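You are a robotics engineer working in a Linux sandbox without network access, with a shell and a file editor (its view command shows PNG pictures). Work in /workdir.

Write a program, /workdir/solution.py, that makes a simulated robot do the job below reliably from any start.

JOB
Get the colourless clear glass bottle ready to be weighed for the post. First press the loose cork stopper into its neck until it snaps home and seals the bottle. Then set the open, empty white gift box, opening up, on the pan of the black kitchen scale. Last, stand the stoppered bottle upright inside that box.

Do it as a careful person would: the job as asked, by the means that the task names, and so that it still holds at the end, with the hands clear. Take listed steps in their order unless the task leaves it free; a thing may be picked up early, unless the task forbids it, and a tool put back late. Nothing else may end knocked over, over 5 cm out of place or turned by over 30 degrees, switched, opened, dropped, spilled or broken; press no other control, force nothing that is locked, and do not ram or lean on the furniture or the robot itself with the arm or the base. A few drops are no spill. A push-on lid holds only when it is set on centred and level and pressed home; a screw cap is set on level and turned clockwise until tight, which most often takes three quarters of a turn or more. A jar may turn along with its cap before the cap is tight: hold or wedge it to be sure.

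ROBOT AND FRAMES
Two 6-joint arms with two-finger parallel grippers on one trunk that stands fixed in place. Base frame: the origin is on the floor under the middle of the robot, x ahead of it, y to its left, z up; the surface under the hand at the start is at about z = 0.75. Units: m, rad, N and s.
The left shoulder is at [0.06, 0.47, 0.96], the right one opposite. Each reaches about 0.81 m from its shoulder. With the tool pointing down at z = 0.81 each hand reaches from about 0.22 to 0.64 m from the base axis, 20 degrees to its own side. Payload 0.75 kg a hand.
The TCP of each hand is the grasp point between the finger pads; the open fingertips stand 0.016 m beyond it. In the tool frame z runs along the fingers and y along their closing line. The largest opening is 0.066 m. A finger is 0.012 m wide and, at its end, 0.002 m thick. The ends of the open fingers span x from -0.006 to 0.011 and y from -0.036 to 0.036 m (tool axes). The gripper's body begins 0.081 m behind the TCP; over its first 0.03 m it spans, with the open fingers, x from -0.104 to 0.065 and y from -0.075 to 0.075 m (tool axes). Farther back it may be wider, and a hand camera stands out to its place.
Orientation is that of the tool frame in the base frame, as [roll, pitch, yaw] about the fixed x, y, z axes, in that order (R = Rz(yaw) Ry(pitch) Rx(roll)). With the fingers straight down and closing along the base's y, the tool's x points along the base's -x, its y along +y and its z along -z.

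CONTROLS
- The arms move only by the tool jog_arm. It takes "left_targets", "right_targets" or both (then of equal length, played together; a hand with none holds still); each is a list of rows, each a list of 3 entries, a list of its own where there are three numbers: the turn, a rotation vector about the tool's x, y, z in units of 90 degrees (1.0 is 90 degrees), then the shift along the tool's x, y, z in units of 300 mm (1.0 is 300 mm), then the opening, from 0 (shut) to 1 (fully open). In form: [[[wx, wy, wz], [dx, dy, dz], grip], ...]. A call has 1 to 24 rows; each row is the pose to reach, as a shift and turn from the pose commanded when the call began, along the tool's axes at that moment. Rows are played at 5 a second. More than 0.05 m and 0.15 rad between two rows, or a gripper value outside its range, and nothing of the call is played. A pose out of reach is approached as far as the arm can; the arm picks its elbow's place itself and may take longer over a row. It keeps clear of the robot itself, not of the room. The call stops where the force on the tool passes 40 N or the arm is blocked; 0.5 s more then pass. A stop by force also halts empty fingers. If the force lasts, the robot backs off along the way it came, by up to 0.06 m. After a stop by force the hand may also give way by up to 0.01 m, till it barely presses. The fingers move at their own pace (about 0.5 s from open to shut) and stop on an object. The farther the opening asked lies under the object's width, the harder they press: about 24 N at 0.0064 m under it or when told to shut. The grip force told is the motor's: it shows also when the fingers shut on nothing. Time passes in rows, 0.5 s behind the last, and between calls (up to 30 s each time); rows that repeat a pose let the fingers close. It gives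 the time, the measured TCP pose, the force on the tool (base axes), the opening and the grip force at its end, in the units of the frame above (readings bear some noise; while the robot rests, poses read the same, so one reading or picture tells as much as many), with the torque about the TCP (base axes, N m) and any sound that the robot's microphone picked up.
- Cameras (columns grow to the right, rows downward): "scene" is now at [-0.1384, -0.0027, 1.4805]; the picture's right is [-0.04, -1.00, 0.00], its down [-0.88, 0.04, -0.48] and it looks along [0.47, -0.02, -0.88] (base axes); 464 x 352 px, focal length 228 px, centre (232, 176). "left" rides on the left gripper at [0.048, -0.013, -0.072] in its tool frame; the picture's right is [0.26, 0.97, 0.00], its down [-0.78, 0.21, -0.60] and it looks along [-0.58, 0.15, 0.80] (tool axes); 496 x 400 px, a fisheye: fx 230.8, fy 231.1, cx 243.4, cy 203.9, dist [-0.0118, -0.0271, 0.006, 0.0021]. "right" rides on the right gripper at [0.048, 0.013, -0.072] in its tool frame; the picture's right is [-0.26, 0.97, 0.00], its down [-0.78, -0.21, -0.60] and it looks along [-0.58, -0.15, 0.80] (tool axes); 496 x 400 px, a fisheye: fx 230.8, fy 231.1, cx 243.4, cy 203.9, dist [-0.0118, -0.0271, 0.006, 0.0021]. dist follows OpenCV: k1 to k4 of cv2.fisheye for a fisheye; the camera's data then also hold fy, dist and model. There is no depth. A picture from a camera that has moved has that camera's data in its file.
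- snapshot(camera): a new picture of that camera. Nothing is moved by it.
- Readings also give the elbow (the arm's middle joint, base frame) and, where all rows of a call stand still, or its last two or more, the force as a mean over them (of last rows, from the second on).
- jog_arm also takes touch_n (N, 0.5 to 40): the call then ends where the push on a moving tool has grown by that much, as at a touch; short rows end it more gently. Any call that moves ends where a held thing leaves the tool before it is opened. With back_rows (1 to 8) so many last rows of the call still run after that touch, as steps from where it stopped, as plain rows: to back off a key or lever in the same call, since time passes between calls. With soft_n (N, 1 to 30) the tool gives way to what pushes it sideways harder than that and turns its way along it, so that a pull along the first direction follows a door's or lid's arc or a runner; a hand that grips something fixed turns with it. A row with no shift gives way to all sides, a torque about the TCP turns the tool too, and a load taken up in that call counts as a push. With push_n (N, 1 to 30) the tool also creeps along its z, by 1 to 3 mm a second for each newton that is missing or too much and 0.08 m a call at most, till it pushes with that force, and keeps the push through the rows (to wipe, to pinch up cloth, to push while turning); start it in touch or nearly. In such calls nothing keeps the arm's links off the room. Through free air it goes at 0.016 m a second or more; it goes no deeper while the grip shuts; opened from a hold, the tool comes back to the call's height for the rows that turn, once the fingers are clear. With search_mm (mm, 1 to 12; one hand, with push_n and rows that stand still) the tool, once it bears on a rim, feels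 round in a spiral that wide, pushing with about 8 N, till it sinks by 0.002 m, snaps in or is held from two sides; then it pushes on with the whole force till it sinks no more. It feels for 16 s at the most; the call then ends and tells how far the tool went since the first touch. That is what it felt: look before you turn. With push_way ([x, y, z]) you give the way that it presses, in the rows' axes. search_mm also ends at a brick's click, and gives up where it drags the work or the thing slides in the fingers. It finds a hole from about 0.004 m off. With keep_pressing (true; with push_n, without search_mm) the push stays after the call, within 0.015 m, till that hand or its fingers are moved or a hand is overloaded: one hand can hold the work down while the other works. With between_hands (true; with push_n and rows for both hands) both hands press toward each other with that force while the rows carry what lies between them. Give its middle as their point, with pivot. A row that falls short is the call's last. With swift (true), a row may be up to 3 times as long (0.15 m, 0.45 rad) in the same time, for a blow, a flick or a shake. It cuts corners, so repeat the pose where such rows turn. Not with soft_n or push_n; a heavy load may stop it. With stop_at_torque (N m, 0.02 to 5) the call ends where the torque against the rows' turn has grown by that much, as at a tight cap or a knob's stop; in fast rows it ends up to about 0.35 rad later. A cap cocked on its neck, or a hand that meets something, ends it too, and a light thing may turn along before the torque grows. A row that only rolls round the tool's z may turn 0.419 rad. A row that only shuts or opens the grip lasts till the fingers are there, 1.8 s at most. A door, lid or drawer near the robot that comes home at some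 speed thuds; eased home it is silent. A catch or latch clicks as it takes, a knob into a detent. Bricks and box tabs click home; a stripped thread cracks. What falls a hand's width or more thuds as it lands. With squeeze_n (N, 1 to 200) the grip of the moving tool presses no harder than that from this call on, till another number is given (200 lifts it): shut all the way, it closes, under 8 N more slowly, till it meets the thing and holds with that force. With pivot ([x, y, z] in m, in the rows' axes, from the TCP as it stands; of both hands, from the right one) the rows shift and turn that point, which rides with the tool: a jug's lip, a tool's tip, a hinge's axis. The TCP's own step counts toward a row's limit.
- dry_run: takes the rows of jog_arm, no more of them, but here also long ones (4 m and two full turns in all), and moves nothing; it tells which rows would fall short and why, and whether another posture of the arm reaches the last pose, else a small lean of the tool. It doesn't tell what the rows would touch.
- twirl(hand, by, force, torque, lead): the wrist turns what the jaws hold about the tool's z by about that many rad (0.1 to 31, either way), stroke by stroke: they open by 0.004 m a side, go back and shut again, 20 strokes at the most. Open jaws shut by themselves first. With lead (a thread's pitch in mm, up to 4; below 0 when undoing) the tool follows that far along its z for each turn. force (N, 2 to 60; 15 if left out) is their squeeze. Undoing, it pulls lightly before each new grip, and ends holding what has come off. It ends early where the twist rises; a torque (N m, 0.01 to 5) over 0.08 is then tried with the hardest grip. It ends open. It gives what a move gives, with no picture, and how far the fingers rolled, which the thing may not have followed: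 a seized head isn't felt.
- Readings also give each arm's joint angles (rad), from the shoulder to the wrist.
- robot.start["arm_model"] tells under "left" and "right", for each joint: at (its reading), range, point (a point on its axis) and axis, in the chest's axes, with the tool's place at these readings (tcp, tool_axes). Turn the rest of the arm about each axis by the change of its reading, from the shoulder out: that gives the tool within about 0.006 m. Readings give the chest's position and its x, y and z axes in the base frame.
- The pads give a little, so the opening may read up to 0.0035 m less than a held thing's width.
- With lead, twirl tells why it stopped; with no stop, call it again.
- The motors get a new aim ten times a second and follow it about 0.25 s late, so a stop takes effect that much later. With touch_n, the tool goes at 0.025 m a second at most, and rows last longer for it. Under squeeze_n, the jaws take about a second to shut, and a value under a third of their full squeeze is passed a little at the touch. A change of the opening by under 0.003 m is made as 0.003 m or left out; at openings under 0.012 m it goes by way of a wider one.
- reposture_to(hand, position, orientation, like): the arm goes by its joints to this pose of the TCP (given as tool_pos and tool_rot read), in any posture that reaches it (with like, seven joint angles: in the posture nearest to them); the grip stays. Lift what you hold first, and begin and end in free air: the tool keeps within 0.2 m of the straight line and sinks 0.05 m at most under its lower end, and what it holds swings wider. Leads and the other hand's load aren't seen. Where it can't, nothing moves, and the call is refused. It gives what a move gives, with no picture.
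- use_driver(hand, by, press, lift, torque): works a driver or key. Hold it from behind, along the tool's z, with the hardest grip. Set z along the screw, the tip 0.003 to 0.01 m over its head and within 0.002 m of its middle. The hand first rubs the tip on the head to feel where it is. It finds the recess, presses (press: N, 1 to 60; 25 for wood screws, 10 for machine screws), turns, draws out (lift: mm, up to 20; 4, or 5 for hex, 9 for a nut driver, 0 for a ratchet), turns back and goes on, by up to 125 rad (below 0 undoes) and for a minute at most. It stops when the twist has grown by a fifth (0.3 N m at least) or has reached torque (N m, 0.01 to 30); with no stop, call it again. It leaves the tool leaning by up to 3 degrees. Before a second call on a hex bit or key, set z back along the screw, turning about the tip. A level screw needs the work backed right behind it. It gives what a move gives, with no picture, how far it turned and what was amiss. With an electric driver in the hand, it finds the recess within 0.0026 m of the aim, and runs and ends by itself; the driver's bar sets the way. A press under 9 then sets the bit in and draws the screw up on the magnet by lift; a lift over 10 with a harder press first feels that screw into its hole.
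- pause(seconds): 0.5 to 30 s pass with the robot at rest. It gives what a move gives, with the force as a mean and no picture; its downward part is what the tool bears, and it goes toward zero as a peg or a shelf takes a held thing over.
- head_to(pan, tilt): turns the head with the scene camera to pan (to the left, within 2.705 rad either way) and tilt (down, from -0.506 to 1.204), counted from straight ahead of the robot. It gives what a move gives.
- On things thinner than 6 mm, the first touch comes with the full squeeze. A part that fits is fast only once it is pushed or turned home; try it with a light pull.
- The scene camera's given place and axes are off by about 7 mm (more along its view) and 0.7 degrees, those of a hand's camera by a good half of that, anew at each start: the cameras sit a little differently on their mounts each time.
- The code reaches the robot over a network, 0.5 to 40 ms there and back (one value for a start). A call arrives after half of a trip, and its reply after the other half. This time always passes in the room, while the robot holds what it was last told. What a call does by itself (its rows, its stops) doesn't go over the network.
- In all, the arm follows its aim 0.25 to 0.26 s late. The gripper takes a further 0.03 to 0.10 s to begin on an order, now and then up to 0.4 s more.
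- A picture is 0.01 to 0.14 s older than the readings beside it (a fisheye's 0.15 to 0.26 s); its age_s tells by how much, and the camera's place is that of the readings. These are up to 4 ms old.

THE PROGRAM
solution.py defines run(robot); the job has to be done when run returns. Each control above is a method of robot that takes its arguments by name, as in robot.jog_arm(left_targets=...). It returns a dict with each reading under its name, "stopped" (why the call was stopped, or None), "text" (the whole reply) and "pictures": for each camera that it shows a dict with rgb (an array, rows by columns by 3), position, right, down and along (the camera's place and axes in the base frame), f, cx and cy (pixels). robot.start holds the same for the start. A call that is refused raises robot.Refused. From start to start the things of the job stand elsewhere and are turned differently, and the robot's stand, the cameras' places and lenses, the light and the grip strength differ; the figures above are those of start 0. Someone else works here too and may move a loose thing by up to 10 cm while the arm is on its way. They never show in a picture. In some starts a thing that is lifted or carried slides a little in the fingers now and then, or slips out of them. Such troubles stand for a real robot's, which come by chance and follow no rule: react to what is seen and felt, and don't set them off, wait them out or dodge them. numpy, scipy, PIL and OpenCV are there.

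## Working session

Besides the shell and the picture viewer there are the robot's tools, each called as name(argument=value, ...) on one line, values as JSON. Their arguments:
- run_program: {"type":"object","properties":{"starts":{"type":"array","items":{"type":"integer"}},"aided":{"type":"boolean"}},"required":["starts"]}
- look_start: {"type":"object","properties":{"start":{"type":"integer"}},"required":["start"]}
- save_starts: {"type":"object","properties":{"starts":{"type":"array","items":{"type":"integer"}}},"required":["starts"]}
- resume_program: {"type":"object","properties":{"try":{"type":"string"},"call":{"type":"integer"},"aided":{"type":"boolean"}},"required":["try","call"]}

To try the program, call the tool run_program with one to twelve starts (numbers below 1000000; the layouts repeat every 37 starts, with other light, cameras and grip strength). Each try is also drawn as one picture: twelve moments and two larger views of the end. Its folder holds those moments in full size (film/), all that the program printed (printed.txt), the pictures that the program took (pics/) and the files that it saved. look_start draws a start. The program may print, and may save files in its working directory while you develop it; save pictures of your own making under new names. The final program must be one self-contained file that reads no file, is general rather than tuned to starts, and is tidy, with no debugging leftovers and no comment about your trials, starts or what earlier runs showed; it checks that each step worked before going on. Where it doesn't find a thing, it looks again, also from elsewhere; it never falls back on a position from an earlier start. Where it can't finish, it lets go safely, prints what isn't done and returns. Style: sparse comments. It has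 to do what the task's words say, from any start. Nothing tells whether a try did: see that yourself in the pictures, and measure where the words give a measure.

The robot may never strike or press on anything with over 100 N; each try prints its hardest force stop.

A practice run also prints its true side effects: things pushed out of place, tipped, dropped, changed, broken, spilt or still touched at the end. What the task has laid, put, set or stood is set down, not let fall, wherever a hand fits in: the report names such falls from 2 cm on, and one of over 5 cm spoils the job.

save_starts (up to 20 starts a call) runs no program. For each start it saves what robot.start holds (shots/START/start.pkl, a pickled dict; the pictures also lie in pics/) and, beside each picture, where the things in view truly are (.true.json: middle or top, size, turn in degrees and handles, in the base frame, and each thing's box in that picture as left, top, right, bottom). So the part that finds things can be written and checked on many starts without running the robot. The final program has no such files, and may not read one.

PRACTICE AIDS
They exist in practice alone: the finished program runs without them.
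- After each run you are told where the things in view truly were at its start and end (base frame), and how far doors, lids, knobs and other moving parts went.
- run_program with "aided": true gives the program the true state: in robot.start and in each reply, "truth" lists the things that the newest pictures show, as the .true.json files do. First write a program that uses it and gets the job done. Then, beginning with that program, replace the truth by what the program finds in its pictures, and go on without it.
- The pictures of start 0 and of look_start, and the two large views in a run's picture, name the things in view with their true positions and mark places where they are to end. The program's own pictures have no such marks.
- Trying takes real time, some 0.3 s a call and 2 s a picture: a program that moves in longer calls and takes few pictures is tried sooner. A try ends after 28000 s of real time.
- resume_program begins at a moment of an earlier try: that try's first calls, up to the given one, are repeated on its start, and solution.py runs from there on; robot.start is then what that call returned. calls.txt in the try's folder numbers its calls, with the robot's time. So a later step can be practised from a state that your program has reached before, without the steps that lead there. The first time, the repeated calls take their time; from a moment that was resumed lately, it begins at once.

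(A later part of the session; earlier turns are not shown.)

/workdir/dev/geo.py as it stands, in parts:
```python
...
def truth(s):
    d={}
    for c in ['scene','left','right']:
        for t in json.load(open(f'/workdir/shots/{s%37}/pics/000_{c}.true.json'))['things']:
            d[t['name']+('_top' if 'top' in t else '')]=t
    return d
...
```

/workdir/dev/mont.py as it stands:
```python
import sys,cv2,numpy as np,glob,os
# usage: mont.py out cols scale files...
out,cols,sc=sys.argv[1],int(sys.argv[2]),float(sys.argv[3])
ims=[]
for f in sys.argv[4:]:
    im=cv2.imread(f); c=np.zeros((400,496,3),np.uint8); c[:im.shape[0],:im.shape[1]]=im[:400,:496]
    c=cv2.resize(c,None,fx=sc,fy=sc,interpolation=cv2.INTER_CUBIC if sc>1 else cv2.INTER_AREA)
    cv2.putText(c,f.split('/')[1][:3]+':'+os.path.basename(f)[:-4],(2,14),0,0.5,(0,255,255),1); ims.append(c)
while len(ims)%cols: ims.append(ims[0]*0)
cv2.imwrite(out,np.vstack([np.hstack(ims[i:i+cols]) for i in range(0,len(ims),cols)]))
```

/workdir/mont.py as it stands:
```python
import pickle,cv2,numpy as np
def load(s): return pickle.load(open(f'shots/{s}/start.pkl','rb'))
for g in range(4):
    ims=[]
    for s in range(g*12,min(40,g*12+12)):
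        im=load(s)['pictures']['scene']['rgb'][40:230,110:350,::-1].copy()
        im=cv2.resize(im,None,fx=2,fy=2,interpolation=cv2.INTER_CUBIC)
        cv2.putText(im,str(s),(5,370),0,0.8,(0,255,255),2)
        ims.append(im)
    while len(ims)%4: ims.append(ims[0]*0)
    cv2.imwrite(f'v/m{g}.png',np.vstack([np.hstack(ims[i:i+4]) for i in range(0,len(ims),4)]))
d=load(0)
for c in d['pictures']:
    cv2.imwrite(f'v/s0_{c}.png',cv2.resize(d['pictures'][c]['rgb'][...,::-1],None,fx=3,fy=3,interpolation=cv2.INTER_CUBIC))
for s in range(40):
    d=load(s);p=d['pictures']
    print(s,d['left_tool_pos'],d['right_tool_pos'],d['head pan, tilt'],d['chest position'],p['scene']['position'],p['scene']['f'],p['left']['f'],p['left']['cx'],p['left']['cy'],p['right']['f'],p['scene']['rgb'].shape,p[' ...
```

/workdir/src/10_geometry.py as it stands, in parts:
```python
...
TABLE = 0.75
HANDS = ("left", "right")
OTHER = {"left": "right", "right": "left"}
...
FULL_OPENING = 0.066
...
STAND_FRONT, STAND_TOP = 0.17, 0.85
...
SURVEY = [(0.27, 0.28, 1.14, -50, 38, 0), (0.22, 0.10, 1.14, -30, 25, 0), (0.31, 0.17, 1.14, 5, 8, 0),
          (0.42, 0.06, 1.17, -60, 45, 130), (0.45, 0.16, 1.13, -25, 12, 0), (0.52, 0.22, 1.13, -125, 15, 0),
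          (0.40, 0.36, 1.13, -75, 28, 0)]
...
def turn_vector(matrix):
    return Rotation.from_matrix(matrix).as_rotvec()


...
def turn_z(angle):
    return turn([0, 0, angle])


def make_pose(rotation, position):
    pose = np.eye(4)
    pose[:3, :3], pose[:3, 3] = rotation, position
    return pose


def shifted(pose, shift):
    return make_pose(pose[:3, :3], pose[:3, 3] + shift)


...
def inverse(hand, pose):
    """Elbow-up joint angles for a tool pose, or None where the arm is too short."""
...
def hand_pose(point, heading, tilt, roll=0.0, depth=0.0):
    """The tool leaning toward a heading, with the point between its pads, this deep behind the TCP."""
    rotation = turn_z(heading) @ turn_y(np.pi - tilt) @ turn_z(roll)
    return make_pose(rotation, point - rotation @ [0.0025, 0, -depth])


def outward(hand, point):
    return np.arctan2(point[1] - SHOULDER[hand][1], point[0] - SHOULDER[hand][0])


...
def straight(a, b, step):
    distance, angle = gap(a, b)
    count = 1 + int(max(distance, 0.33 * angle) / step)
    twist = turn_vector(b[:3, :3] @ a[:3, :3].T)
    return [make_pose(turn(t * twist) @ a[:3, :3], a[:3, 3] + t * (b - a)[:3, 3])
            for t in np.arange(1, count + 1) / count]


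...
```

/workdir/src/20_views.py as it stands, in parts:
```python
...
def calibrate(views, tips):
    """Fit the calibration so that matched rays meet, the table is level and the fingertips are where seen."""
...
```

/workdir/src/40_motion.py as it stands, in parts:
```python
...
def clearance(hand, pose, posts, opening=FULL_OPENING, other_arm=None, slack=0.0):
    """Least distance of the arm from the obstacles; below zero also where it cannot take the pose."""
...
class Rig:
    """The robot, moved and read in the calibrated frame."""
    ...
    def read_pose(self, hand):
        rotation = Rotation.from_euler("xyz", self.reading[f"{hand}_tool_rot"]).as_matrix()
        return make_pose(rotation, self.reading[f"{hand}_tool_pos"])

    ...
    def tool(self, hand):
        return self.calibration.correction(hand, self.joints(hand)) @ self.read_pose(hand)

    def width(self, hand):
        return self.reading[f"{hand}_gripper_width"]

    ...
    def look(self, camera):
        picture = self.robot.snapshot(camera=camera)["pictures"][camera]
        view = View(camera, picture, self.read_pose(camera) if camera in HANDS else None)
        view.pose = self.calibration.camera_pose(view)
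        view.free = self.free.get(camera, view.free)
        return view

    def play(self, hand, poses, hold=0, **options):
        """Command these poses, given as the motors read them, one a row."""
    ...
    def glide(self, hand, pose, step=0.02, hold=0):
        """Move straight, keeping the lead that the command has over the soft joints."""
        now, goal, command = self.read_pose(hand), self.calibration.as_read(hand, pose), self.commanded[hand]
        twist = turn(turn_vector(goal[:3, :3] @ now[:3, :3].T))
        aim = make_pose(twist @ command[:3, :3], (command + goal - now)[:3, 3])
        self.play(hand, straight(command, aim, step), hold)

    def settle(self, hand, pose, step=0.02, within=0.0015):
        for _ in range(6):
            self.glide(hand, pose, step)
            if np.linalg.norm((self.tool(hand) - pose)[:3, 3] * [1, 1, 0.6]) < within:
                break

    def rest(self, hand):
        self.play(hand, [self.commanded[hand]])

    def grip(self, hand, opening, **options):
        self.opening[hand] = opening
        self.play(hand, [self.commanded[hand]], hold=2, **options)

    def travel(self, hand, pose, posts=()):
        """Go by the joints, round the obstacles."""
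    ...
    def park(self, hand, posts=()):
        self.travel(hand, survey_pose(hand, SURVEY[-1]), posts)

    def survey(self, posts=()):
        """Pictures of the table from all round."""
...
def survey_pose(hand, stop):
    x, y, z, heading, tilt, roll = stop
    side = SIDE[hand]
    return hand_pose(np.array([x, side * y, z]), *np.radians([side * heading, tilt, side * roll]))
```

```bash
cd /workdir; sed -i 's/(0.52, 0.22, 1.13, -125, 15, 0)/(0.47, 0.22, 1.13, -110, 18, 0)/' src/10_geometry.py
cat > dev/wrap.py <<'E'


import pickle, traceback, time
class Proxy:
    def __init__(s,robot):
        s.r=robot; s.start=robot.start; s.Refused=robot.Refused; s.log=[('start',{},robot.start)]; s.f=open('dev.txt','w'); s.T={}; s.note(robot.start)
    def note(s,o):
        for t in o.get('truth',[]): s.T[t['name']+('_top' if 'top' in t else '')]=t
    def say(s,*a): print(f'[{len(s.log)-1}]',*[np.round(x,4).tolist() if isinstance(x,(np.ndarray,float)) else x for x in a],file=s.f,flush=True)
    def __getattr__(s,name):
        def f(**k):
            o=getattr(s.r,name)(**k); s.log.append((name,k,o)); s.note(o)
            ex=[l for l in o['text'].split('\n') if not l.startswith(('left_','right_','chest','head','clock','taken')) and 'joints allow' not in l]
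            if ex or o['stopped']: s.say('>>',ex,o['stopped'])
            return o
        return f
_run=run
def run(robot):
    global DEV
    DEV=Proxy(robot)
    c0=calibrate
    def cal(v,t):
        t0=time.time(); r=c0(v,t); pickle.dump(r[0].__dict__,open('cal.pkl','wb')); DEV.say('calibrated',r[1],time.time()-t0); return r
    globals()['calibrate']=cal
    try: _run(DEV)
    except Exception: traceback.print_exc()
    finally: pickle.dump(DEV.log,open('log.pkl','wb'))
def note(*a): DEV.say(*a)
E
cat > src/50_plans.py <<'E'
# Choice of hand and grasp. A thing's place is (x, y, yaw).

def at_height(place, z):
    return np.array([place[0], place[1], z])


def bottle_posts(bottle, floor=TABLE):
    return [(*bottle[:2], 0.04, floor + SHOULDER_HEIGHT), (*bottle[:2], 0.018, floor + BOTTLE_HEIGHT + 0.03)]


def box_posts(box, floor=TABLE):
    return [(*box[:2], 0.07, floor + BOX_HEIGHT)]


def carried(grasp, start, place, rise):
    """The tool's pose when the thing that it grasped at `start` is at `place`, raised by `rise`."""
    return make_pose(turn_z(place[2] - start[2]), at_height(place, rise)) @ shifted(grasp, -at_height(start, 0))


def off_square(angle):
    return (angle + np.pi / 4) % (np.pi / 2) - np.pi / 4


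def path_is_clear(hand, poses, posts, opening, margin):
    path = poses[:1] + [pose for a, b in zip(poses, poses[1:]) for pose in straight(a, b, 0.03)]
    if any(clearance(hand, pose, posts, opening) < margin for pose in poses[::-1] + path):
        return False
    return np.abs(np.diff([inverse(hand, pose) for pose in path], axis=0)).max() < 0.6


def box_route(box, goal, bottle):
    """The box's places on its way to the goal, round the bottle."""
    def room(a, b):
        return np.linalg.norm(np.linspace(a[:2], b[:2], 20) - bottle[:2], axis=1).min()

    needed = min(0.135, room(box, box) - 0.002, room(goal, goal) - 0.002)
    vias = [box + [x, y, 0] for x, y in itertools.product(np.arange(-0.2, 0.21, 0.02), repeat=2)]
    vias = [via for via in vias if min(room(box, via), room(via, goal)) >= needed and via[0] > STAND_FRONT + 0.08]
    return min(vias, default=box, key=lambda via: 1.1 * np.hypot(*(via - box)[:2]) + np.hypot(*(via[:2] - goal[:2])))


def plan_box(box, goal, bottle):
    """A pinch on one wall of the box and the poses that carry it over the goal."""
    via = box_route(box, goal, bottle)
    options = []
    for hand, quarter, wall, along, tilt in itertools.product(HANDS, range(4), (-1, 1), (0, -0.022), range(0, 55, 10)):
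        heading = box[2] + quarter * np.pi / 2
        point = at_height(box, TABLE + BOX_HEIGHT - 0.014) + turn_z(heading) @ [along, wall * (BOX_WIDTH - 0.0035) / 2, 0]
        grasp = hand_pose(point, heading, np.radians(tilt))
        room = clearance(hand, grasp, bottle_posts(bottle), PINCH_OPENING)
        if room > 0.012:
            for steps in range(-8, 9):
                spin = off_square(goal[2] - box[2]) + steps * np.pi / 12
                cost = (abs(tilt - 10) / 40 - 12 * along + 0.25 * abs(spin) + abs(off_square(steps * np.pi / 12))
                        + 30 * max(0, 0.045 - room))
                options.append((cost, hand, grasp, np.r_[goal[:2], box[2] + spin]))
    for _, hand, grasp, end in sorted(options, key=lambda option: option[0]):
        way = [carried(grasp, box, place, BOX_LIFT) for place in (box, via, (via + end) / 2, end)]
        poses = [shifted(grasp, 0.08 * Z), grasp, *way, carried(grasp, box, end, -0.005), carried(grasp, box, end, 0.1)]
        if path_is_clear(hand, poses, bottle_posts(bottle), PINCH_OPENING, 0.012):
            return hand, grasp, [box, via, (via + end) / 2, end]
    return None


def plan_bottle(bottle, goal, rise, posts, hands=HANDS):
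    """A grasp of the bottle's neck, and the bottle's place at the goal, as square to it as may be."""
    neck = at_height(bottle, TABLE + NECK_GRIP_HEIGHT)
    options = []
    for hand, tilt, aside in itertools.product(hands, range(20, 90, 10), np.radians(np.arange(-45, 46, 15))):
        grasp = hand_pose(neck, outward(hand, bottle) + aside, np.radians(tilt), depth=0.004)
        if clearance(hand, grasp, bottle_posts(bottle)[:1]) > 0.003:
            for end_aside in np.radians(np.arange(-40, 41, 10)):
                yaw = bottle[2] + outward(hand, goal) + end_aside - outward(hand, bottle) - aside
                cost = abs(tilt - 50) / 50 + 0.4 * (abs(aside) + abs(end_aside)) + 1.5 * abs(off_square(yaw - goal[2]))
                options.append((cost, hand, grasp, np.r_[goal[:2], yaw]))
    for _, hand, grasp, end in sorted(options, key=lambda option: option[0]):
        way = [carried(grasp, bottle, place, rise + 0.02) for place in (bottle, end)]
        if path_is_clear(hand, [grasp, *way, carried(grasp, bottle, end, 0)], posts, FULL_OPENING, 0.01):
            return hand, grasp, end
    return None


E
cat > dev/consts.py <<'E'
BOTTLE_HEIGHT, SHOULDER_HEIGHT, NECK_GRIP_HEIGHT = 0.277, 0.21, 0.247
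BOX_WIDTH, BOX_HEIGHT, PINCH_OPENING, BOX_LIFT = 0.101, 0.052, 0.03, 0.045
E
cat > dev/e3.py <<'E'
def run(robot):
    rig=Rig(robot); r=np.radians
    rig.reading=robot.head_to(pan=0.0,tilt=0.95)
    tall=[(0.4,0,0.6,1.03)]
    rig.calibrate(rig.survey(tall))
    T=DEV.T
    def pl(n): return np.r_[T[n].get('centre',T[n].get('top'))[:2],r(T[n]['yaw'])]
    CK,BO,BX='clear gift bottle stopper','clear gift bottle','gift box'
    def st(h,tag,look=False):
        if look: rig.look(h if look is True else look)
        note(tag,'tcp',rig.tool(h)[:3,3],'lead',np.round((rig.commanded[h]-rig.read_pose(h))[:3,3]*1e3,1),np.round(np.degrees(turn_vector(rig.commanded[h][:3,:3]@rig.read_pose(h)[:3,:3].T)),1),'F',rig.reading[h+'_contact_force'],rig.width(h),rig.reading[h+'_gripper_force'],*([(T[n]['centre'],T[n]['tilt']) for n in (CK,BO,BX)] if look else []))
    h='left'; tilt=r(20)
    for aside in (-40,40,0):
        b=pl(BO); rig.travel(h,hand_pose(at_height(b,1.08),outward(h,b)+r(aside),r(30)),bottle_posts(b)); st(h,'neck',True)
    c=pl(CK); b=pl(BO)
    hd=max(outward(h,c)+r(np.arange(-60,61,10)),key=lambda a:min(0.04,clearance(h,hand_pose(at_height(c,.7735),a,tilt),bottle_posts(b)))-0.002*abs(a-outward(h,c)))
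    G=lambda dz:hand_pose(at_height(pl(CK),.7735+dz),hd,tilt,depth=-0.006)
    rig.travel(h,G(0.1),bottle_posts(b)); st(h,'cork10',True)
    rig.settle(h,G(0.035)); rig.rest(h); st(h,'cork3',True)
    rig.settle(h,G(0),0.01); rig.rest(h); st(h,'cork0',True)
    rig.grip(h,0,squeeze_n=20); rig.rest(h); st(h,'held',True)
    rig.glide(h,shifted(rig.tool(h),0.1*Z),hold=2); st(h,'lifted',True)
    b=pl(BO); H=lambda dz,aside=0:hand_pose(at_height(b,1.027+0.0235+dz),outward(h,b)+aside,tilt,depth=-0.006)
    o='right'; d=turn_z(outward(o,b))[:,0]
    rig.travel(o,hand_pose(at_height(b,1.07)-0.12*d,outward(o,b),r(35)),bottle_posts(b)); rig.look(o)
    rig.travel(h,H(0.05),bottle_posts(b)); st(h,'hover5',True)
    rig.settle(h,H(0.025)); rig.rest(h); st(h,'hover25',True); rig.look(o)
    P=H(0.008); off=np.array(OFF[round(pl(BX)[0],3)])*1e-3
    for _ in range(2):
        rig.settle(h,P,0.01,0.0008); rig.rest(h); st(h,'hover',True)
        P=shifted(P,np.r_[(pl(BO)-pl(CK))[:2]+off+(rig.tool(h)-P)[:2,3],0])
    rig.settle(h,P,0.01,0.0008); rig.rest(h); st(h,'hover',True); rig.look(o)
    def push(P,n,lim):
        z0=None
        for i in range(n):
            Q=P.copy(); Q[2,3]=rig.tool(h)[2,3]-0.0025; rig.glide(h,Q); st(h,'down',i%3==2)
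            lead=(rig.commanded[h]-rig.read_pose(h))[2,3]
            if rig.reading[h+'_contact_force'][2]>lim or lead<-0.035 or 'click' in rig.reading['text']: break
    push(P,20,18); rig.look(o); st(h,'in',True)
    for _ in range(3):
        if (rig.commanded[h]-rig.read_pose(h))[2,3]>-0.002: break
        rig.play(h,straight(rig.commanded[h],rig.read_pose(h),0.01)); st(h,'relax')
    rig.grip(h,FULL_OPENING); st(h,'open',True)
    rig.glide(h,shifted(rig.tool(h),0.045*Z),hold=2); st(h,'up',True); rig.look(o)
    b=pl(BO); top=T[CK]['foot_top_z'][1]
    for t in range(0,50,5):
        P=hand_pose(at_height(b,top+0.025),outward(h,b),r(t),depth=-0.016)
        if clearance(h,P,[])>0: break
    note('tilt',t); rig.glide(h,P); rig.grip(h,0.008,squeeze_n=200); P=shifted(P,-0.017*Z); rig.settle(h,P,0.01); rig.rest(h); st(h,'prepress',True)
    push(P,22,32); st(h,'pressed',o)
    rig.play(h,straight(rig.commanded[h],rig.read_pose(h),0.01)); st(h,'relax')
    rig.glide(h,shifted(rig.tool(h),0.03*Z)); rig.grip(h,FULL_OPENING); st(h,'after',True); rig.look(o)
    b=pl(BO)
    for k in HANDS: rig.park(k,bottle_posts(b))
    rig.look('scene')
    h,g,way=plan_box(pl(BX),pl('kitchen scale pan_top'),b); x0=pl(BX); note(h,g[:3,2],np.array(way))
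    rig.travel(h,shifted(g,0.08*Z),bottle_posts(b)); st(h,'box8',True)
    if np.abs(pl(BX)-x0).max()>0.003:
        rig.park(h,bottle_posts(b)); h,g,way=plan_box(pl(BX),pl('kitchen scale pan_top'),b); x0=pl(BX); rig.travel(h,shifted(g,0.08*Z),bottle_posts(b))
    rig.opening[h]=PINCH_OPENING; rig.settle(h,shifted(g,0.04*Z)); rig.settle(h,g,0.01); rig.rest(h); st(h,'box0',True)
    rig.grip(h,0,squeeze_n=10); st(h,'boxheld',True)
    for p in way: rig.glide(h,carried(g,x0,p,BOX_LIFT),0.015,hold=1); st(h,'carry',True)
    P=carried(g,x0,way[-1],0.028); rig.settle(h,P,0.01); push(P,7,15)
    rig.grip(h,PINCH_OPENING); rig.glide(h,shifted(rig.tool(h),0.07*Z)); rig.grip(h,FULL_OPENING,squeeze_n=200); st(h,'boxset',True)
    rig.park(h,bottle_posts(b)); rig.look('scene'); b=pl(BO); x=pl(BX)
    h,g,end=plan_bottle(b,x,0.09,box_posts(x,.768)); note(h,g[:3,2],b,end,x); o=OTHER[h]
    back=-0.06*g[:3,2]
    rig.travel(h,shifted(g,back),bottle_posts(b)); st(h,'bot6',True)
    if np.abs(pl(BO)-b).max()>0.003:
        b=pl(BO); rig.park(h,bottle_posts(b)); h,g,end=plan_bottle(b,x,0.09,box_posts(x,.768)); back=-0.06*g[:3,2]; rig.travel(h,shifted(g,back),bottle_posts(b))
    rig.settle(h,g,0.01); rig.rest(h); st(h,'bot0',True); rig.grip(h,0); st(h,'botheld',True)
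    for dz in (0.01,0.02,0.02,0.09,0.09): rig.glide(h,shifted(g,dz*Z),0.01,hold=1); st(h,'lift',True)
    rig.look('scene'); rig.look(o)
    rig.settle(h,carried(g,b,end,0.09),0.012); rig.rest(h); st(h,'over',True); rig.look('scene'); rig.look(o)
    P=carried(g,b,end,0.032); rig.settle(h,P,0.008); st(h,'low',True); push(P,10,25)
    rig.play(h,straight(rig.commanded[h],rig.read_pose(h),0.01)); st(h,'relax',True)
    rig.grip(h,FULL_OPENING); st(h,'open',True)
    rig.glide(h,shifted(rig.tool(h),-0.06*rig.tool(h)[:3,2]),0.01,hold=2); st(h,'back',True)
    rig.park(h,bottle_posts(x,.768)); rig.look(h); rig.look('scene')
OFF={0.536:(0,0),0.439:(2,0),0.5:(0,3.5)}
E
cat src/10_geometry.py src/20_views.py dev/consts.py src/40_motion.py src/50_plans.py dev/e3.py dev/wrap.py > solution.py
cat > dev/tplan.py <<'E'
import sys,time; sys.path.insert(0,'dev')
from geo import truth
exec(open('solution.py').read())
np.set_printoptions(precision=2,suppress=True,linewidth=200)
print([round(clearance('left',survey_pose('left',s),[(0.4,0,1,1.04)]),3) for s in SURVEY])
for s in range(37):
    T=truth(s); pl=lambda n:np.r_[T[n].get('centre',T[n].get('top'))[:2],np.radians(T[n]['yaw'])]
    t=time.time(); a=plan_box(pl('gift box'),pl('kitchen scale pan_top'),pl('clear gift bottle')); x=a[2][-1] if a else pl('kitchen scale pan_top')
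    b=plan_bottle(pl('clear gift bottle'),x,0.09,[]); tl=lambda g:round(np.degrees(np.arccos(-g[2,2])))
    print(s,a and (a[0],tl(a[1]),round(np.degrees(off_square(x[2])))),b and (b[0],tl(b[1]),round(np.degrees(off_square(b[2][2]-x[2])))),round(time.time()-t,1),end=' | ')
E
python3 dev/tplan.py
```

```text
[np.float64(0.086), np.float64(0.085), np.float64(0.084), np.float64(0.098), np.float64(0.074), np.float64(0.075), np.float64(0.075)]
0 ('right', 10, 0) ('right', 50, -2) 0.1 | 1 ('right', 10, 0) ('right', 50, -3) 0.1 | 2 ('right', 50, 0) ('right', 50, 2) 0.4 | 3 ('left', 50, -15) ('right', 50, 0) 0.5 | 4 ('right', 40, 0) ('left', 50, 0) 0.2 | 5 ('left', 30, 0) ('right', 50, 2) 0.2 | 6 ('right', 10, 0) ('left', 50, -1) 0.1 | 7 ('right', 10, 0) ('left', 50, -2) 0.1 | 8 None ('right', 50, -1) 0.2 | 9 ('right', 20, 0) ('left', 50, -4) 0.1 | 10 ('right', 50, 0) ('right', 50, -2) 0.3 | 11 ('right', 30, 0) ('left', 60, -2) 0.1 | 12 ('right', 40, 0) ('left', 50, 4) 0.1 | 13 ('right', 40, 0) ('left', 50, -3) 0.6 | 14 ('right', 40, 0) ('left', 50, -2) 0.2 | 15 ('left', 20, 15) ('left', 50, 5) 0.2 | 16 ('right', 30, 0) ('right', 50, -1) 0.1 | 17 ('right', 40, 0) ('right', 50, 2) 0.1 | 18 None ('right', 50, 1) 1.0 | 19 None ('right', 50, 3) 0.7 | 20 ('right', 40, 0) ('right', 50, -1) 0.3 | 21 ('right', 10, 0) ('left', 50, 1) 0.1 | 22 ('right', 40, 0) ('left', 50, 0) 0.3 | 23 ('left', 40, 0) ('left', 50, 1) 0.4 | 24 None ('right', 50, 1) 0.5 | 25 ('left', 40, -15) ('right', 50, 0) 0.7 | 26 None ('right', 50, 3) 0.9 | 27 ('right', 30, 0) ('right', 50, 1) 0.1 | 28 ('right', 20, 0) ('right', 50, -1) 0.1 | 29 None ('left', 50, -1) 0.4 | 30 ('right', 20, 0) ('right', 50, -3) 0.1 | 31 ('right', 50, 0) ('right', 50, 0) 0.1 | 32 ('right', 10, 0) ('right', 50, -1) 0.1 | 33 ('right', 20,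 -45) ('right', 50, 0) 0.1 | 34 ('right', 40, 0) ('left', 50, -2) 0.1 | 35 ('left', 40, -15) ('left', 60, -1) 0.6 | 36 ('right', 10, 0) ('right', 50, -2) 0.1 | 
```

run_program(starts=[2,21,12], aided=true)

```text
start 2: the program ran to its end; ended at 91 s after 43 calls; force stops 1, the hardest at 49 N; side effects: none; picture: runs/005_start2/film.png
truly, at the start (base frame, m): clear gift bottle middle [0.296, 0.019, 0.888], turned 123.0 degrees; gift box middle [0.536, 0.063, 0.776], turned -119.0 degrees; kitchen scale pan top [0.418, -0.13, 0.768], turned -90.0 degrees; gift box top [0.536, 0.063, 0.754], turned -119.0 degrees; clear gift bottle stopper middle [0.37, 0.17, 0.764], turned -90.0 degrees; kitchen scale tare button middle [0.314, -0.185, 0.769], slid to -0.0 (shut 0.0, open 0.002); kitchen scale middle [0.4, -0.13, 0.759], turned -90.0 degrees
truly, at the end (base frame, m): clear gift bottle middle [0.298, 0.02, 0.889], turned 124.0 degrees; gift box middle [0.536, 0.063, 0.776], turned -119.0 degrees; kitchen scale pan top [0.418, -0.13, 0.768], turned -90.0 degrees; gift box top [0.536, 0.063, 0.754], turned -119.0 degrees; clear gift bottle stopper middle [0.37, 0.17, 0.764], turned -90.0 degrees; kitchen scale middle [0.4, -0.13, 0.759], turned -90.0 degrees; kitchen scale tare button middle [0.314, -0.185, 0.769], slid to -0.0 (shut 0.0, open 0.002); silver rhinestone strip middle [0.602, -0.37, 0.751], its own corners [[0.496, -0.333, 0.751], [0.492, -0.348, 0.751], [0.711, -0.399, 0.751], [0.715, -0.384, 0.751]], 100% lying open; dial middle [0.66, 0.205, 0.798], turned to 0.0 degrees (shut 0.0, open 355.0); paint dish middle [0.67, 0.07, 0.767], turned -90.0 degrees
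truly, parts that move: kitchen scale tare button slides from 0 (shut) to 2 (open) mm: -0 at the start, -0 to -0 on the way, -0 at the end; dial turns from 0 (shut) to 355 (open) degrees: 0 at the start, 0 to 0 on the way, 0 at the end
Traceback (most recent call last):
  File "solution.py", line 622, in run
    try: _run(DEV)
         ~~~~^^^^^
  File "solution.py", line 535, in run
    rig.travel(h,G(0.1),bottle_posts(b)); st(h,'cork10',True)
    ~~~~~~~~~~^^^^^^^^^^^^^^^^^^^^^^^^^^
  File "solution.py", line 401, in travel
    return self.play(hand, straight(self.commanded[hand], path[0], 0.045) + path[1:], hold=3)
           ~~~~~~~~~^^^^^^^^^^^^^^^^^^^^^^^^^^^^^^^^^^^^^^^^^^^^^^^^^^^^^^^^^^^^^^^^^^^^^^^^^
  File "solution.py", line 353, in play
    raise Trouble(f"the {hand} arm was stopped ({self.reading['stopped'] or 'out of reach'})")
<run_path>.Trouble: the left arm was stopped (stopped in row 5 (left hand): the force on the tool passed its limit at 49 N (the readings are from after the stop); the commanded pose is now the measured one)

start 21: the program ran to its end; ended at 113 s after 68 calls; force stops 0; side effects: clear bottle tipped; clear bottle/cap tipped; clear bottle/cap is still touched; picture: runs/005_start21/film.png
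truly, at the start (base frame, m): clear gift bottle middle [0.294, 0.028, 0.888], turned -28.0 degrees; gift box middle [0.439, 0.044, 0.776], turned 4.0 degrees; kitchen scale pan top [0.368, -0.13, 0.768], turned -90.0 degrees; gift box top [0.439, 0.044, 0.754], turned 4.0 degrees; clear gift bottle stopper middle [0.32, 0.17, 0.764], turned -90.0 degrees; kitchen scale tare button middle [0.264, -0.185, 0.769], slid to -0.0 (shut 0.0, open 0.002); kitchen scale middle [0.35, -0.13, 0.759], turned -90.0 degrees
truly, at the end (base frame, m): clear gift bottle middle [0.363, 0.163, 0.779], turned -28.0 degrees; gift box middle [0.451, 0.041, 0.776], turned 0.0 degrees; kitchen scale pan top [0.368, -0.13, 0.768], turned -90.0 degrees; gift box top [0.451, 0.041, 0.754], turned 0.0 degrees; clear gift bottle stopper middle [0.364, 0.162, 1.067], turned -105.0 degrees; kitchen scale middle [0.35, -0.13, 0.759], turned -90.0 degrees; dial middle [0.61, 0.205, 0.798], turned to 0.0 degrees (shut 0.0, open 355.0); kitchen scale tare button middle [0.264, -0.185, 0.769], slid to -0.0 (shut 0.0, open 0.002); kitchen timer middle [0.61, 0.205, 0.767], turned -80.0 degrees; paint dish middle [0.62, 0.07, 0.767], turned -90.0 degrees; sponge middle [0.6, 0.35, 0.766]
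truly, parts that move: kitchen scale tare button slides from 0 (shut) to 2 (open) mm: -0 at the start, -0 to -0 on the way, -0 at the end; dial turns from 0 (shut) to 355 (open) degrees: 0 at the start, 0 to 0 on the way, 0 at the end
Traceback (most recent call last):
  File "solution.py", line 622, in run
    try: _run(DEV)
         ~~~~^^^^^
  File "solution.py", line 545, in run
    P=H(0.008); off=np.array(OFF[round(pl(BX)[0],3)])*1e-3
                             ~~~^^^^^^^^^^^^^^^^^^^^
KeyError: np.float64(0.451)

start 12: the program ran to its end; ended at 150 s after 121 calls; force stops 1, the hardest at 45 N; side effects: clear bottle/cap tipped; clear bottle is still touched; picture: runs/005_start12/film.png
truly, at the start (base frame, m): clear gift bottle middle [0.281, 0.107, 0.888], turned 98.0 degrees; gift box middle [0.5, 0.069, 0.776], turned -99.0 degrees; kitchen scale pan top [0.368, -0.13, 0.768], turned -90.0 degrees; gift box top [0.5, 0.069, 0.754], turned -99.0 degrees; clear gift bottle stopper middle [0.32, 0.17, 0.764], turned -90.0 degrees; kitchen scale tare button middle [0.264, -0.185, 0.769], slid to -0.0 (shut 0.0, open 0.002); kitchen scale middle [0.35, -0.13, 0.759], turned -90.0 degrees; dial middle [0.61, 0.205, 0.798], turned to 0.0 degrees (shut 0.0, open 355.0)
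truly, at the end (base frame, m): clear gift bottle middle [0.284, 0.096, 0.89], turned 102.0 degrees; gift box middle [0.5, 0.069, 0.776], turned -99.0 degrees; kitchen scale pan top [0.368, -0.13, 0.768], turned -90.0 degrees; gift box top [0.5, 0.069, 0.754], turned -99.0 degrees; clear gift bottle stopper middle [0.31, -0.028, 0.763], turned 167.0 degrees; kitchen scale middle [0.35, -0.13, 0.759], turned -90.0 degrees; kitchen scale tare button middle [0.264, -0.185, 0.769], slid to -0.0 (shut 0.0, open 0.002); dial middle [0.61, 0.205, 0.798], turned to 0.0 degrees (shut 0.0, open 355.0); paint dish middle [0.62, 0.07, 0.767], turned -90.0 degrees; kitchen timer middle [0.61, 0.205, 0.767], turned -80.0 degrees; sponge middle [0.6, 0.35, 0.766]
truly, parts that move: kitchen scale tare button slides from 0 (shut) to 2 (open) mm: -0 at the start, -0 to -0 on the way, -0 at the end; dial turns from 0 (shut) to 355 (open) degrees: 0 at the start, 0 to 0 on the way, 0 at the end
Traceback (most recent call last):
  File "solution.py", line 622, in run
    try: _run(DEV)
         ~~~~^^^^^
  File "solution.py", line 566, in run
    note('tilt',t); rig.glide(h,P); rig.grip(h,0.008,squeeze_n=200); P=shifted(P,-0.017*Z); rig.settle(h,P,0.01); rig.rest(h); st(h,'prepress',True)
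                    ~~~~~~~~~^^^^^
  File "solution.py", line 360, in glide
    self.play(hand, straight(command, aim, step), hold)
    ~~~~~~~~~^^^^^^^^^^^^^^^^^^^^^^^^^^^^^^^^^^^^^^^^^^
  File "solution.py", line 353, in play
    raise Trouble(f"the {hand} arm was stopped ({self.reading['stopped'] or 'out of reach'})")
<run_path>.Trouble: the left arm was stopped (stopped in row 11 (left hand): the force on the tool passed its limit at 45 N (the readings are from after the stop); the commanded pose is now the measured one)
```

```bash
cd /workdir; for s in 2 21 12; do echo == $s; sed 's/(\[0\.[45][0-9]*, 0\.0[0-9]*, 0.776\], 0)//; s/, /,/g' runs/005_start$s/dev.txt | cut -c1-190; done; python3 dev/mont.py v/a.png 4 0.9 $(ls runs/005_start2/pics/*left.png | tail -2) $(ls runs/005_start2/film/*.png | tail -2) $(ls runs/005_start21/film/*.png | tail -5|head -4)
```

```text
== 2
[36] calibrated 0.7318 9.7122
[38] neck tcp [0.2953,0.0211,1.0821] lead [0.2,-4.2,-0.8] [-0.1,0.1,0.2] F [-8.3,13.5,-5.5] 0.0659 0.1 ([0.37,0.17,0.764],0) ([0.296,0.019,0.888],0) 
[40] neck tcp [0.2981,0.0186,1.086] lead [-0.1,-0.5,-4.8] [0.3,0.2,0.3] F [-0.8,6.5,-0.7] 0.0659 0.1 ([0.37,0.17,0.764],0) ([0.296,0.019,0.888],0) 
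[42] neck tcp [0.2974,0.0143,1.0686] lead [-0.4,2.8,12.8] [-1.5,-0.4,0.0] F [7.8,-18.2,6.7] 0.0659 0.1 ([0.37,0.17,0.764],0) ([0.296,0.019,0.888],0) 
[43] >> ['stops so far: 1,the hardest at 49 N','stopped in row 5 (left hand): the force on the tool passed its limit at 49 N (the readings are from after the stop); the commanded pose is now
== 21
[36] calibrated 0.7224 12.2551
[38] neck tcp [0.2942,0.029,1.0826] lead [-0.7,-3.2,-1.4] [-0.5,-0.2,-0.1] F [-9.0,15.0,-5.5] 0.0659 0.1 ([0.32,0.17,0.764],0) ([0.294,0.028,0.888],0) 
[40] neck tcp [0.2967,0.0276,1.0868] lead [-0.6,-0.4,-5.5] [0.5,0.1,0.0] F [1.6,-1.8,5.5] 0.0659 0.1 ([0.32,0.17,0.764],0) ([0.294,0.028,0.888],0) 
[42] neck tcp [0.2953,0.0229,1.069] lead [-0.2,3.2,12.1] [-1.4,-0.6,0.0] F [7.6,-18.3,5.5] 0.0659 0.0 ([0.32,0.17,0.764],0) ([0.294,0.028,0.888],0) 
[44] cork10 tcp [0.3203,0.1682,0.8792] lead [-0.2,1.5,0.8] [-0.3,-0.3,0.3] F [5.9,-7.4,0.9] 0.0659 0.1 ([0.291,0.182,0.766],97) ([0.363,0.163,0.779],90) 
[48] cork3 tcp [0.291,0.182,0.8143] lead [-4.2,2.2,-7.0] [0.7,0.4,-0.4] F [1.6,-2.6,7.5] 0.0659 0.1 ([0.299,0.179,0.763],72) ([0.363,0.163,0.779],90) 
[54] cork0 tcp [0.2994,0.1791,0.7781] lead [-1.3,2.2,-0.7] [0.3,0.0,-0.0] F [2.7,-3.9,-3.3] 0.0659 0.0 ([0.299,0.179,0.763],72) ([0.363,0.163,0.779],90) 
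[57] held tcp [0.299,0.1798,0.7775] lead [-0.8,1.5,-0.1] [0.1,-0.2,0.1] F [1.8,-3.8,-0.7] 0.0289 19.4 ([0.299,0.179,0.763],71) ([0.363,0.163,0.779],90) 
[59] lifted tcp [0.296,0.1846,0.8679] lead [2.2,-3.3,9.5] [-1.1,-1.0,-0.0] F [-1.0,-0.9,-10.9] 0.0289 19.1 ([0.296,0.184,0.853],70) ([0.363,0.163,0.779],90) 
[63] hover5 tcp [0.3587,0.1656,1.1078] lead [4.5,-2.9,-0.8] [-0.2,-0.2,0.4] F [-9.8,9.3,-6.5] 0.0289 18.8 ([0.359,0.165,1.093],71) ([0.363,0.163,0.779],90) 
[67] hover25 tcp [0.3645,0.1625,1.0817] lead [0.2,-0.3,-6.3] [0.7,0.4,0.1] F [0.9,-0.8,5.5] 0.0289 19.0 ([0.364,0.162,1.067],72) ([0.363,0.163,0.779],90) 
== 12
[36] calibrated 0.7234 11.9327
[38] neck tcp [0.2802,0.1064,1.0892] lead [0.5,-1.6,-8.0] [0.3,0.4,0.3] F [-1.2,2.0,3.5] 0.066 0.0 ([0.32,0.17,0.764],0) ([0.281,0.107,0.888],0) 
[40] neck tcp [0.2834,0.1069,1.0851] lead [-0.4,-0.6,-3.9] [0.5,0.3,0.3] F [1.6,-3.0,5.5] 0.066 0.0 ([0.32,0.17,0.764],0) ([0.281,0.107,0.888],0) 
[42] neck tcp [0.282,0.1054,1.0786] lead [0.2,-0.3,2.7] [-0.5,0.1,0.2] F [3.8,-8.3,6.1] 0.066 0.1 ([0.32,0.17,0.764],0) ([0.281,0.107,0.888],0) 
[44] cork10 tcp [0.3234,0.1681,0.8864] lead [-3.3,1.6,-6.4] [0.8,0.8,-0.1] F [1.5,-0.1,4.5] 0.066 0.1 ([0.32,0.17,0.764],0) ([0.282,0.103,0.889],2) 
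[47] cork3 tcp [0.32,0.1684,0.8152] lead [-3.0,3.1,-6.7] [0.4,0.6,0.2] F [2.3,-0.8,6.5] 0.0659 0.1 ([0.32,0.17,0.764],0) ([0.282,0.1,0.889],3) 
[55] cork0 tcp [0.3183,0.1687,0.7784] lead [2.0,-1.2,4.1] [-0.4,-0.5,0.7] F [-0.1,-1.9,-3.7] 0.066 0.1 ([0.32,0.17,0.764],0) ([0.282,0.102,0.889],0) 
[58] held tcp [0.3194,0.1691,0.779] lead [1.0,-1.5,3.5] [-0.4,-0.6,0.0] F [-3.8,3.3,-0.5] 0.0284 19.5 ([0.32,0.17,0.765],0) ([0.282,0.102,0.888],0) 
[60] lifted tcp [0.318,0.1695,0.8742] lead [2.3,-1.9,8.4] [-0.8,-0.8,0.1] F [1.5,-2.9,-8.6] 0.0284 19.3 ([0.319,0.171,0.86],0) ([0.282,0.102,0.888],0) 
[64] hover5 tcp [0.2812,0.1035,1.1079] lead [1.0,-1.7,-0.9] [-0.0,0.2,-0.0] F [-4.3,6.5,-4.5] 0.0284 19.7 ([0.283,0.106,1.095],1) ([0.282,0.102,0.888],0) 
[69] hover25 tcp [0.2824,0.1017,1.0809] lead [1.0,0.7,-4.2] [0.7,0.6,0.0] F [1.2,-1.6,2.9] 0.0284 19.9 ([0.284,0.104,1.068],1) ([0.282,0.102,0.888],0) 
[78] hover tcp [0.2824,0.1025,1.0639] lead [-0.9,-1.0,-1.0] [0.2,0.6,0.3] F [-0.2,1.9,-0.7] 0.0284 19.5 ([0.284,0.104,1.051],1) ([0.282,0.102,0.888],0) 
[85] hover tcp [0.2803,0.104,1.0642] lead [-0.0,1.2,11.7] [-1.4,-0.7,0.3] F [1.7,-3.8,-5.2] 0.0284 19.0 ([0.282,0.106,1.051],0) ([0.282,0.102,0.888],0) 
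[93] hover tcp [0.2797,0.1036,1.0661] lead [-1.5,0.0,0.1] [0.1,0.6,-0.1] F [2.3,-2.2,1.2] 0.0284 19.5 ([0.281,0.106,1.053],1) ([0.282,0.102,0.888],0) 
[95] down tcp [0.2786,0.1039,1.0657] lead [0.2,-0.4,-2.0] [0.1,0.6,-0.1] F [-1.9,2.4,-0.8] 0.0284 19.8
[96] down tcp [0.2795,0.1046,1.0654] lead [1.0,-1.5,-4.2] [0.0,0.6,-0.0] F [-2.1,2.8,2.0] 0.0284 19.3
[98] down tcp [0.2802,0.1033,1.0646] lead [1.0,-1.3,-6.0] [0.4,0.4,0.0] F [-1.1,-0.5,4.2] 0.0284 19.3 ([0.282,0.105,1.051],0) ([0.282,0.102,0.888],0) 
[99] down tcp [0.2812,0.1039,1.0634] lead [-0.0,-1.7,-7.2] [0.4,0.3,0.2] F [0.9,-1.3,6.9] 0.0284 19.9
[100] down tcp [0.2805,0.1029,1.06] lead [-0.3,-1.1,-6.3] [0.5,0.6,-0.2] F [1.3,-1.0,6.4] 0.0284 19.2
[102] down tcp [0.2791,0.1031,1.0568] lead [0.8,-0.6,-5.6] [0.4,0.4,-0.0] F [0.7,-3.2,6.6] 0.0284 19.7 ([0.28,0.105,1.043],0) ([0.282,0.102,0.888],0) 
[103] down tcp [0.2799,0.1032,1.0548] lead [1.1,-0.3,-6.1] [0.6,0.3,0.2] F [1.1,-3.5,7.6] 0.0284 19.6
[104] down tcp [0.281,0.1027,1.0549] lead [0.4,0.4,-8.7] [0.8,0.6,-0.0] F [3.3,-3.8,11.6] 0.0284 19.4
[106] down tcp [0.2803,0.1024,1.052] lead [0.3,1.4,-8.3] [1.0,1.0,0.1] F [-0.2,-1.8,6.5] 0.0282 18.5 ([0.282,0.106,1.041],15) ([0.282,0.104,0.889],1) 
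[107] down tcp [0.28,0.1033,1.0508] lead [0.6,1.5,-9.6] [1.1,1.1,0.3] F [1.5,-3.3,7.7] 0.0281 18.0
[108] down tcp [0.2801,0.1047,1.0479] lead [0.8,0.3,-9.3] [0.8,0.9,0.5] F [0.3,-3.2,9.7] 0.0281 17.8
[110] down tcp [0.2805,0.1036,1.0462] lead [0.5,0.2,-10.1] [1.0,0.8,0.1] F [0.7,-2.8,12.2] 0.0269 19.3 ([0.282,0.108,1.038],31) ([0.282,0.107,0.889],2) 
[111] down tcp [0.2811,0.1021,1.0455] lead [-0.4,1.5,-12.0] [1.5,1.0,-0.2] F [3.5,-5.3,14.8] 0.0269 18.8
[112] down tcp [0.2808,0.1022,1.0454] lead [-1.0,2.7,-14.4] [1.9,1.4,-0.1] F [6.0,-9.9,18.6] 0.0269 19.4
[114] in tcp [0.2808,0.1022,1.0454] lead [-1.0,2.7,-14.4] [1.9,1.4,-0.1] F [6.0,-9.9,18.6] 0.0269 19.4 ([0.282,0.107,1.038],32) ([0.282,0.107,0.889],2) 
[115] relax tcp [0.2803,0.1017,1.0455] lead [0.5,0.5,0.0] [-0.0,0.0,0.2] F [0.5,-1.0,0.9] 0.0269 19.6
[117] open tcp [0.2804,0.1017,1.0457] lead [0.4,0.5,-0.3] [0.1,0.1,0.3] F [-0.9,0.7,0.3] 0.0659 0.1 ([0.296,0.112,1.037],50) ([0.289,0.11,0.89],4) 
[118] >> ['heard: thud'] None
[119] up tcp [0.2794,0.1035,1.0834] lead [1.4,-1.2,7.1] [-0.7,-0.4,-0.1] F [-1.2,3.8,-8.8] 0.0659 0.0 ([0.31,-0.028,0.763],74) ([0.282,0.104,0.889],1) 
[120] tilt 0
[121] >> ['stops so far: 1,the hardest at 45 N','stopped in row 11 (left hand): the force on the tool passed its limit at 45 N (the readings are from after the stop); the commanded pose is n
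```

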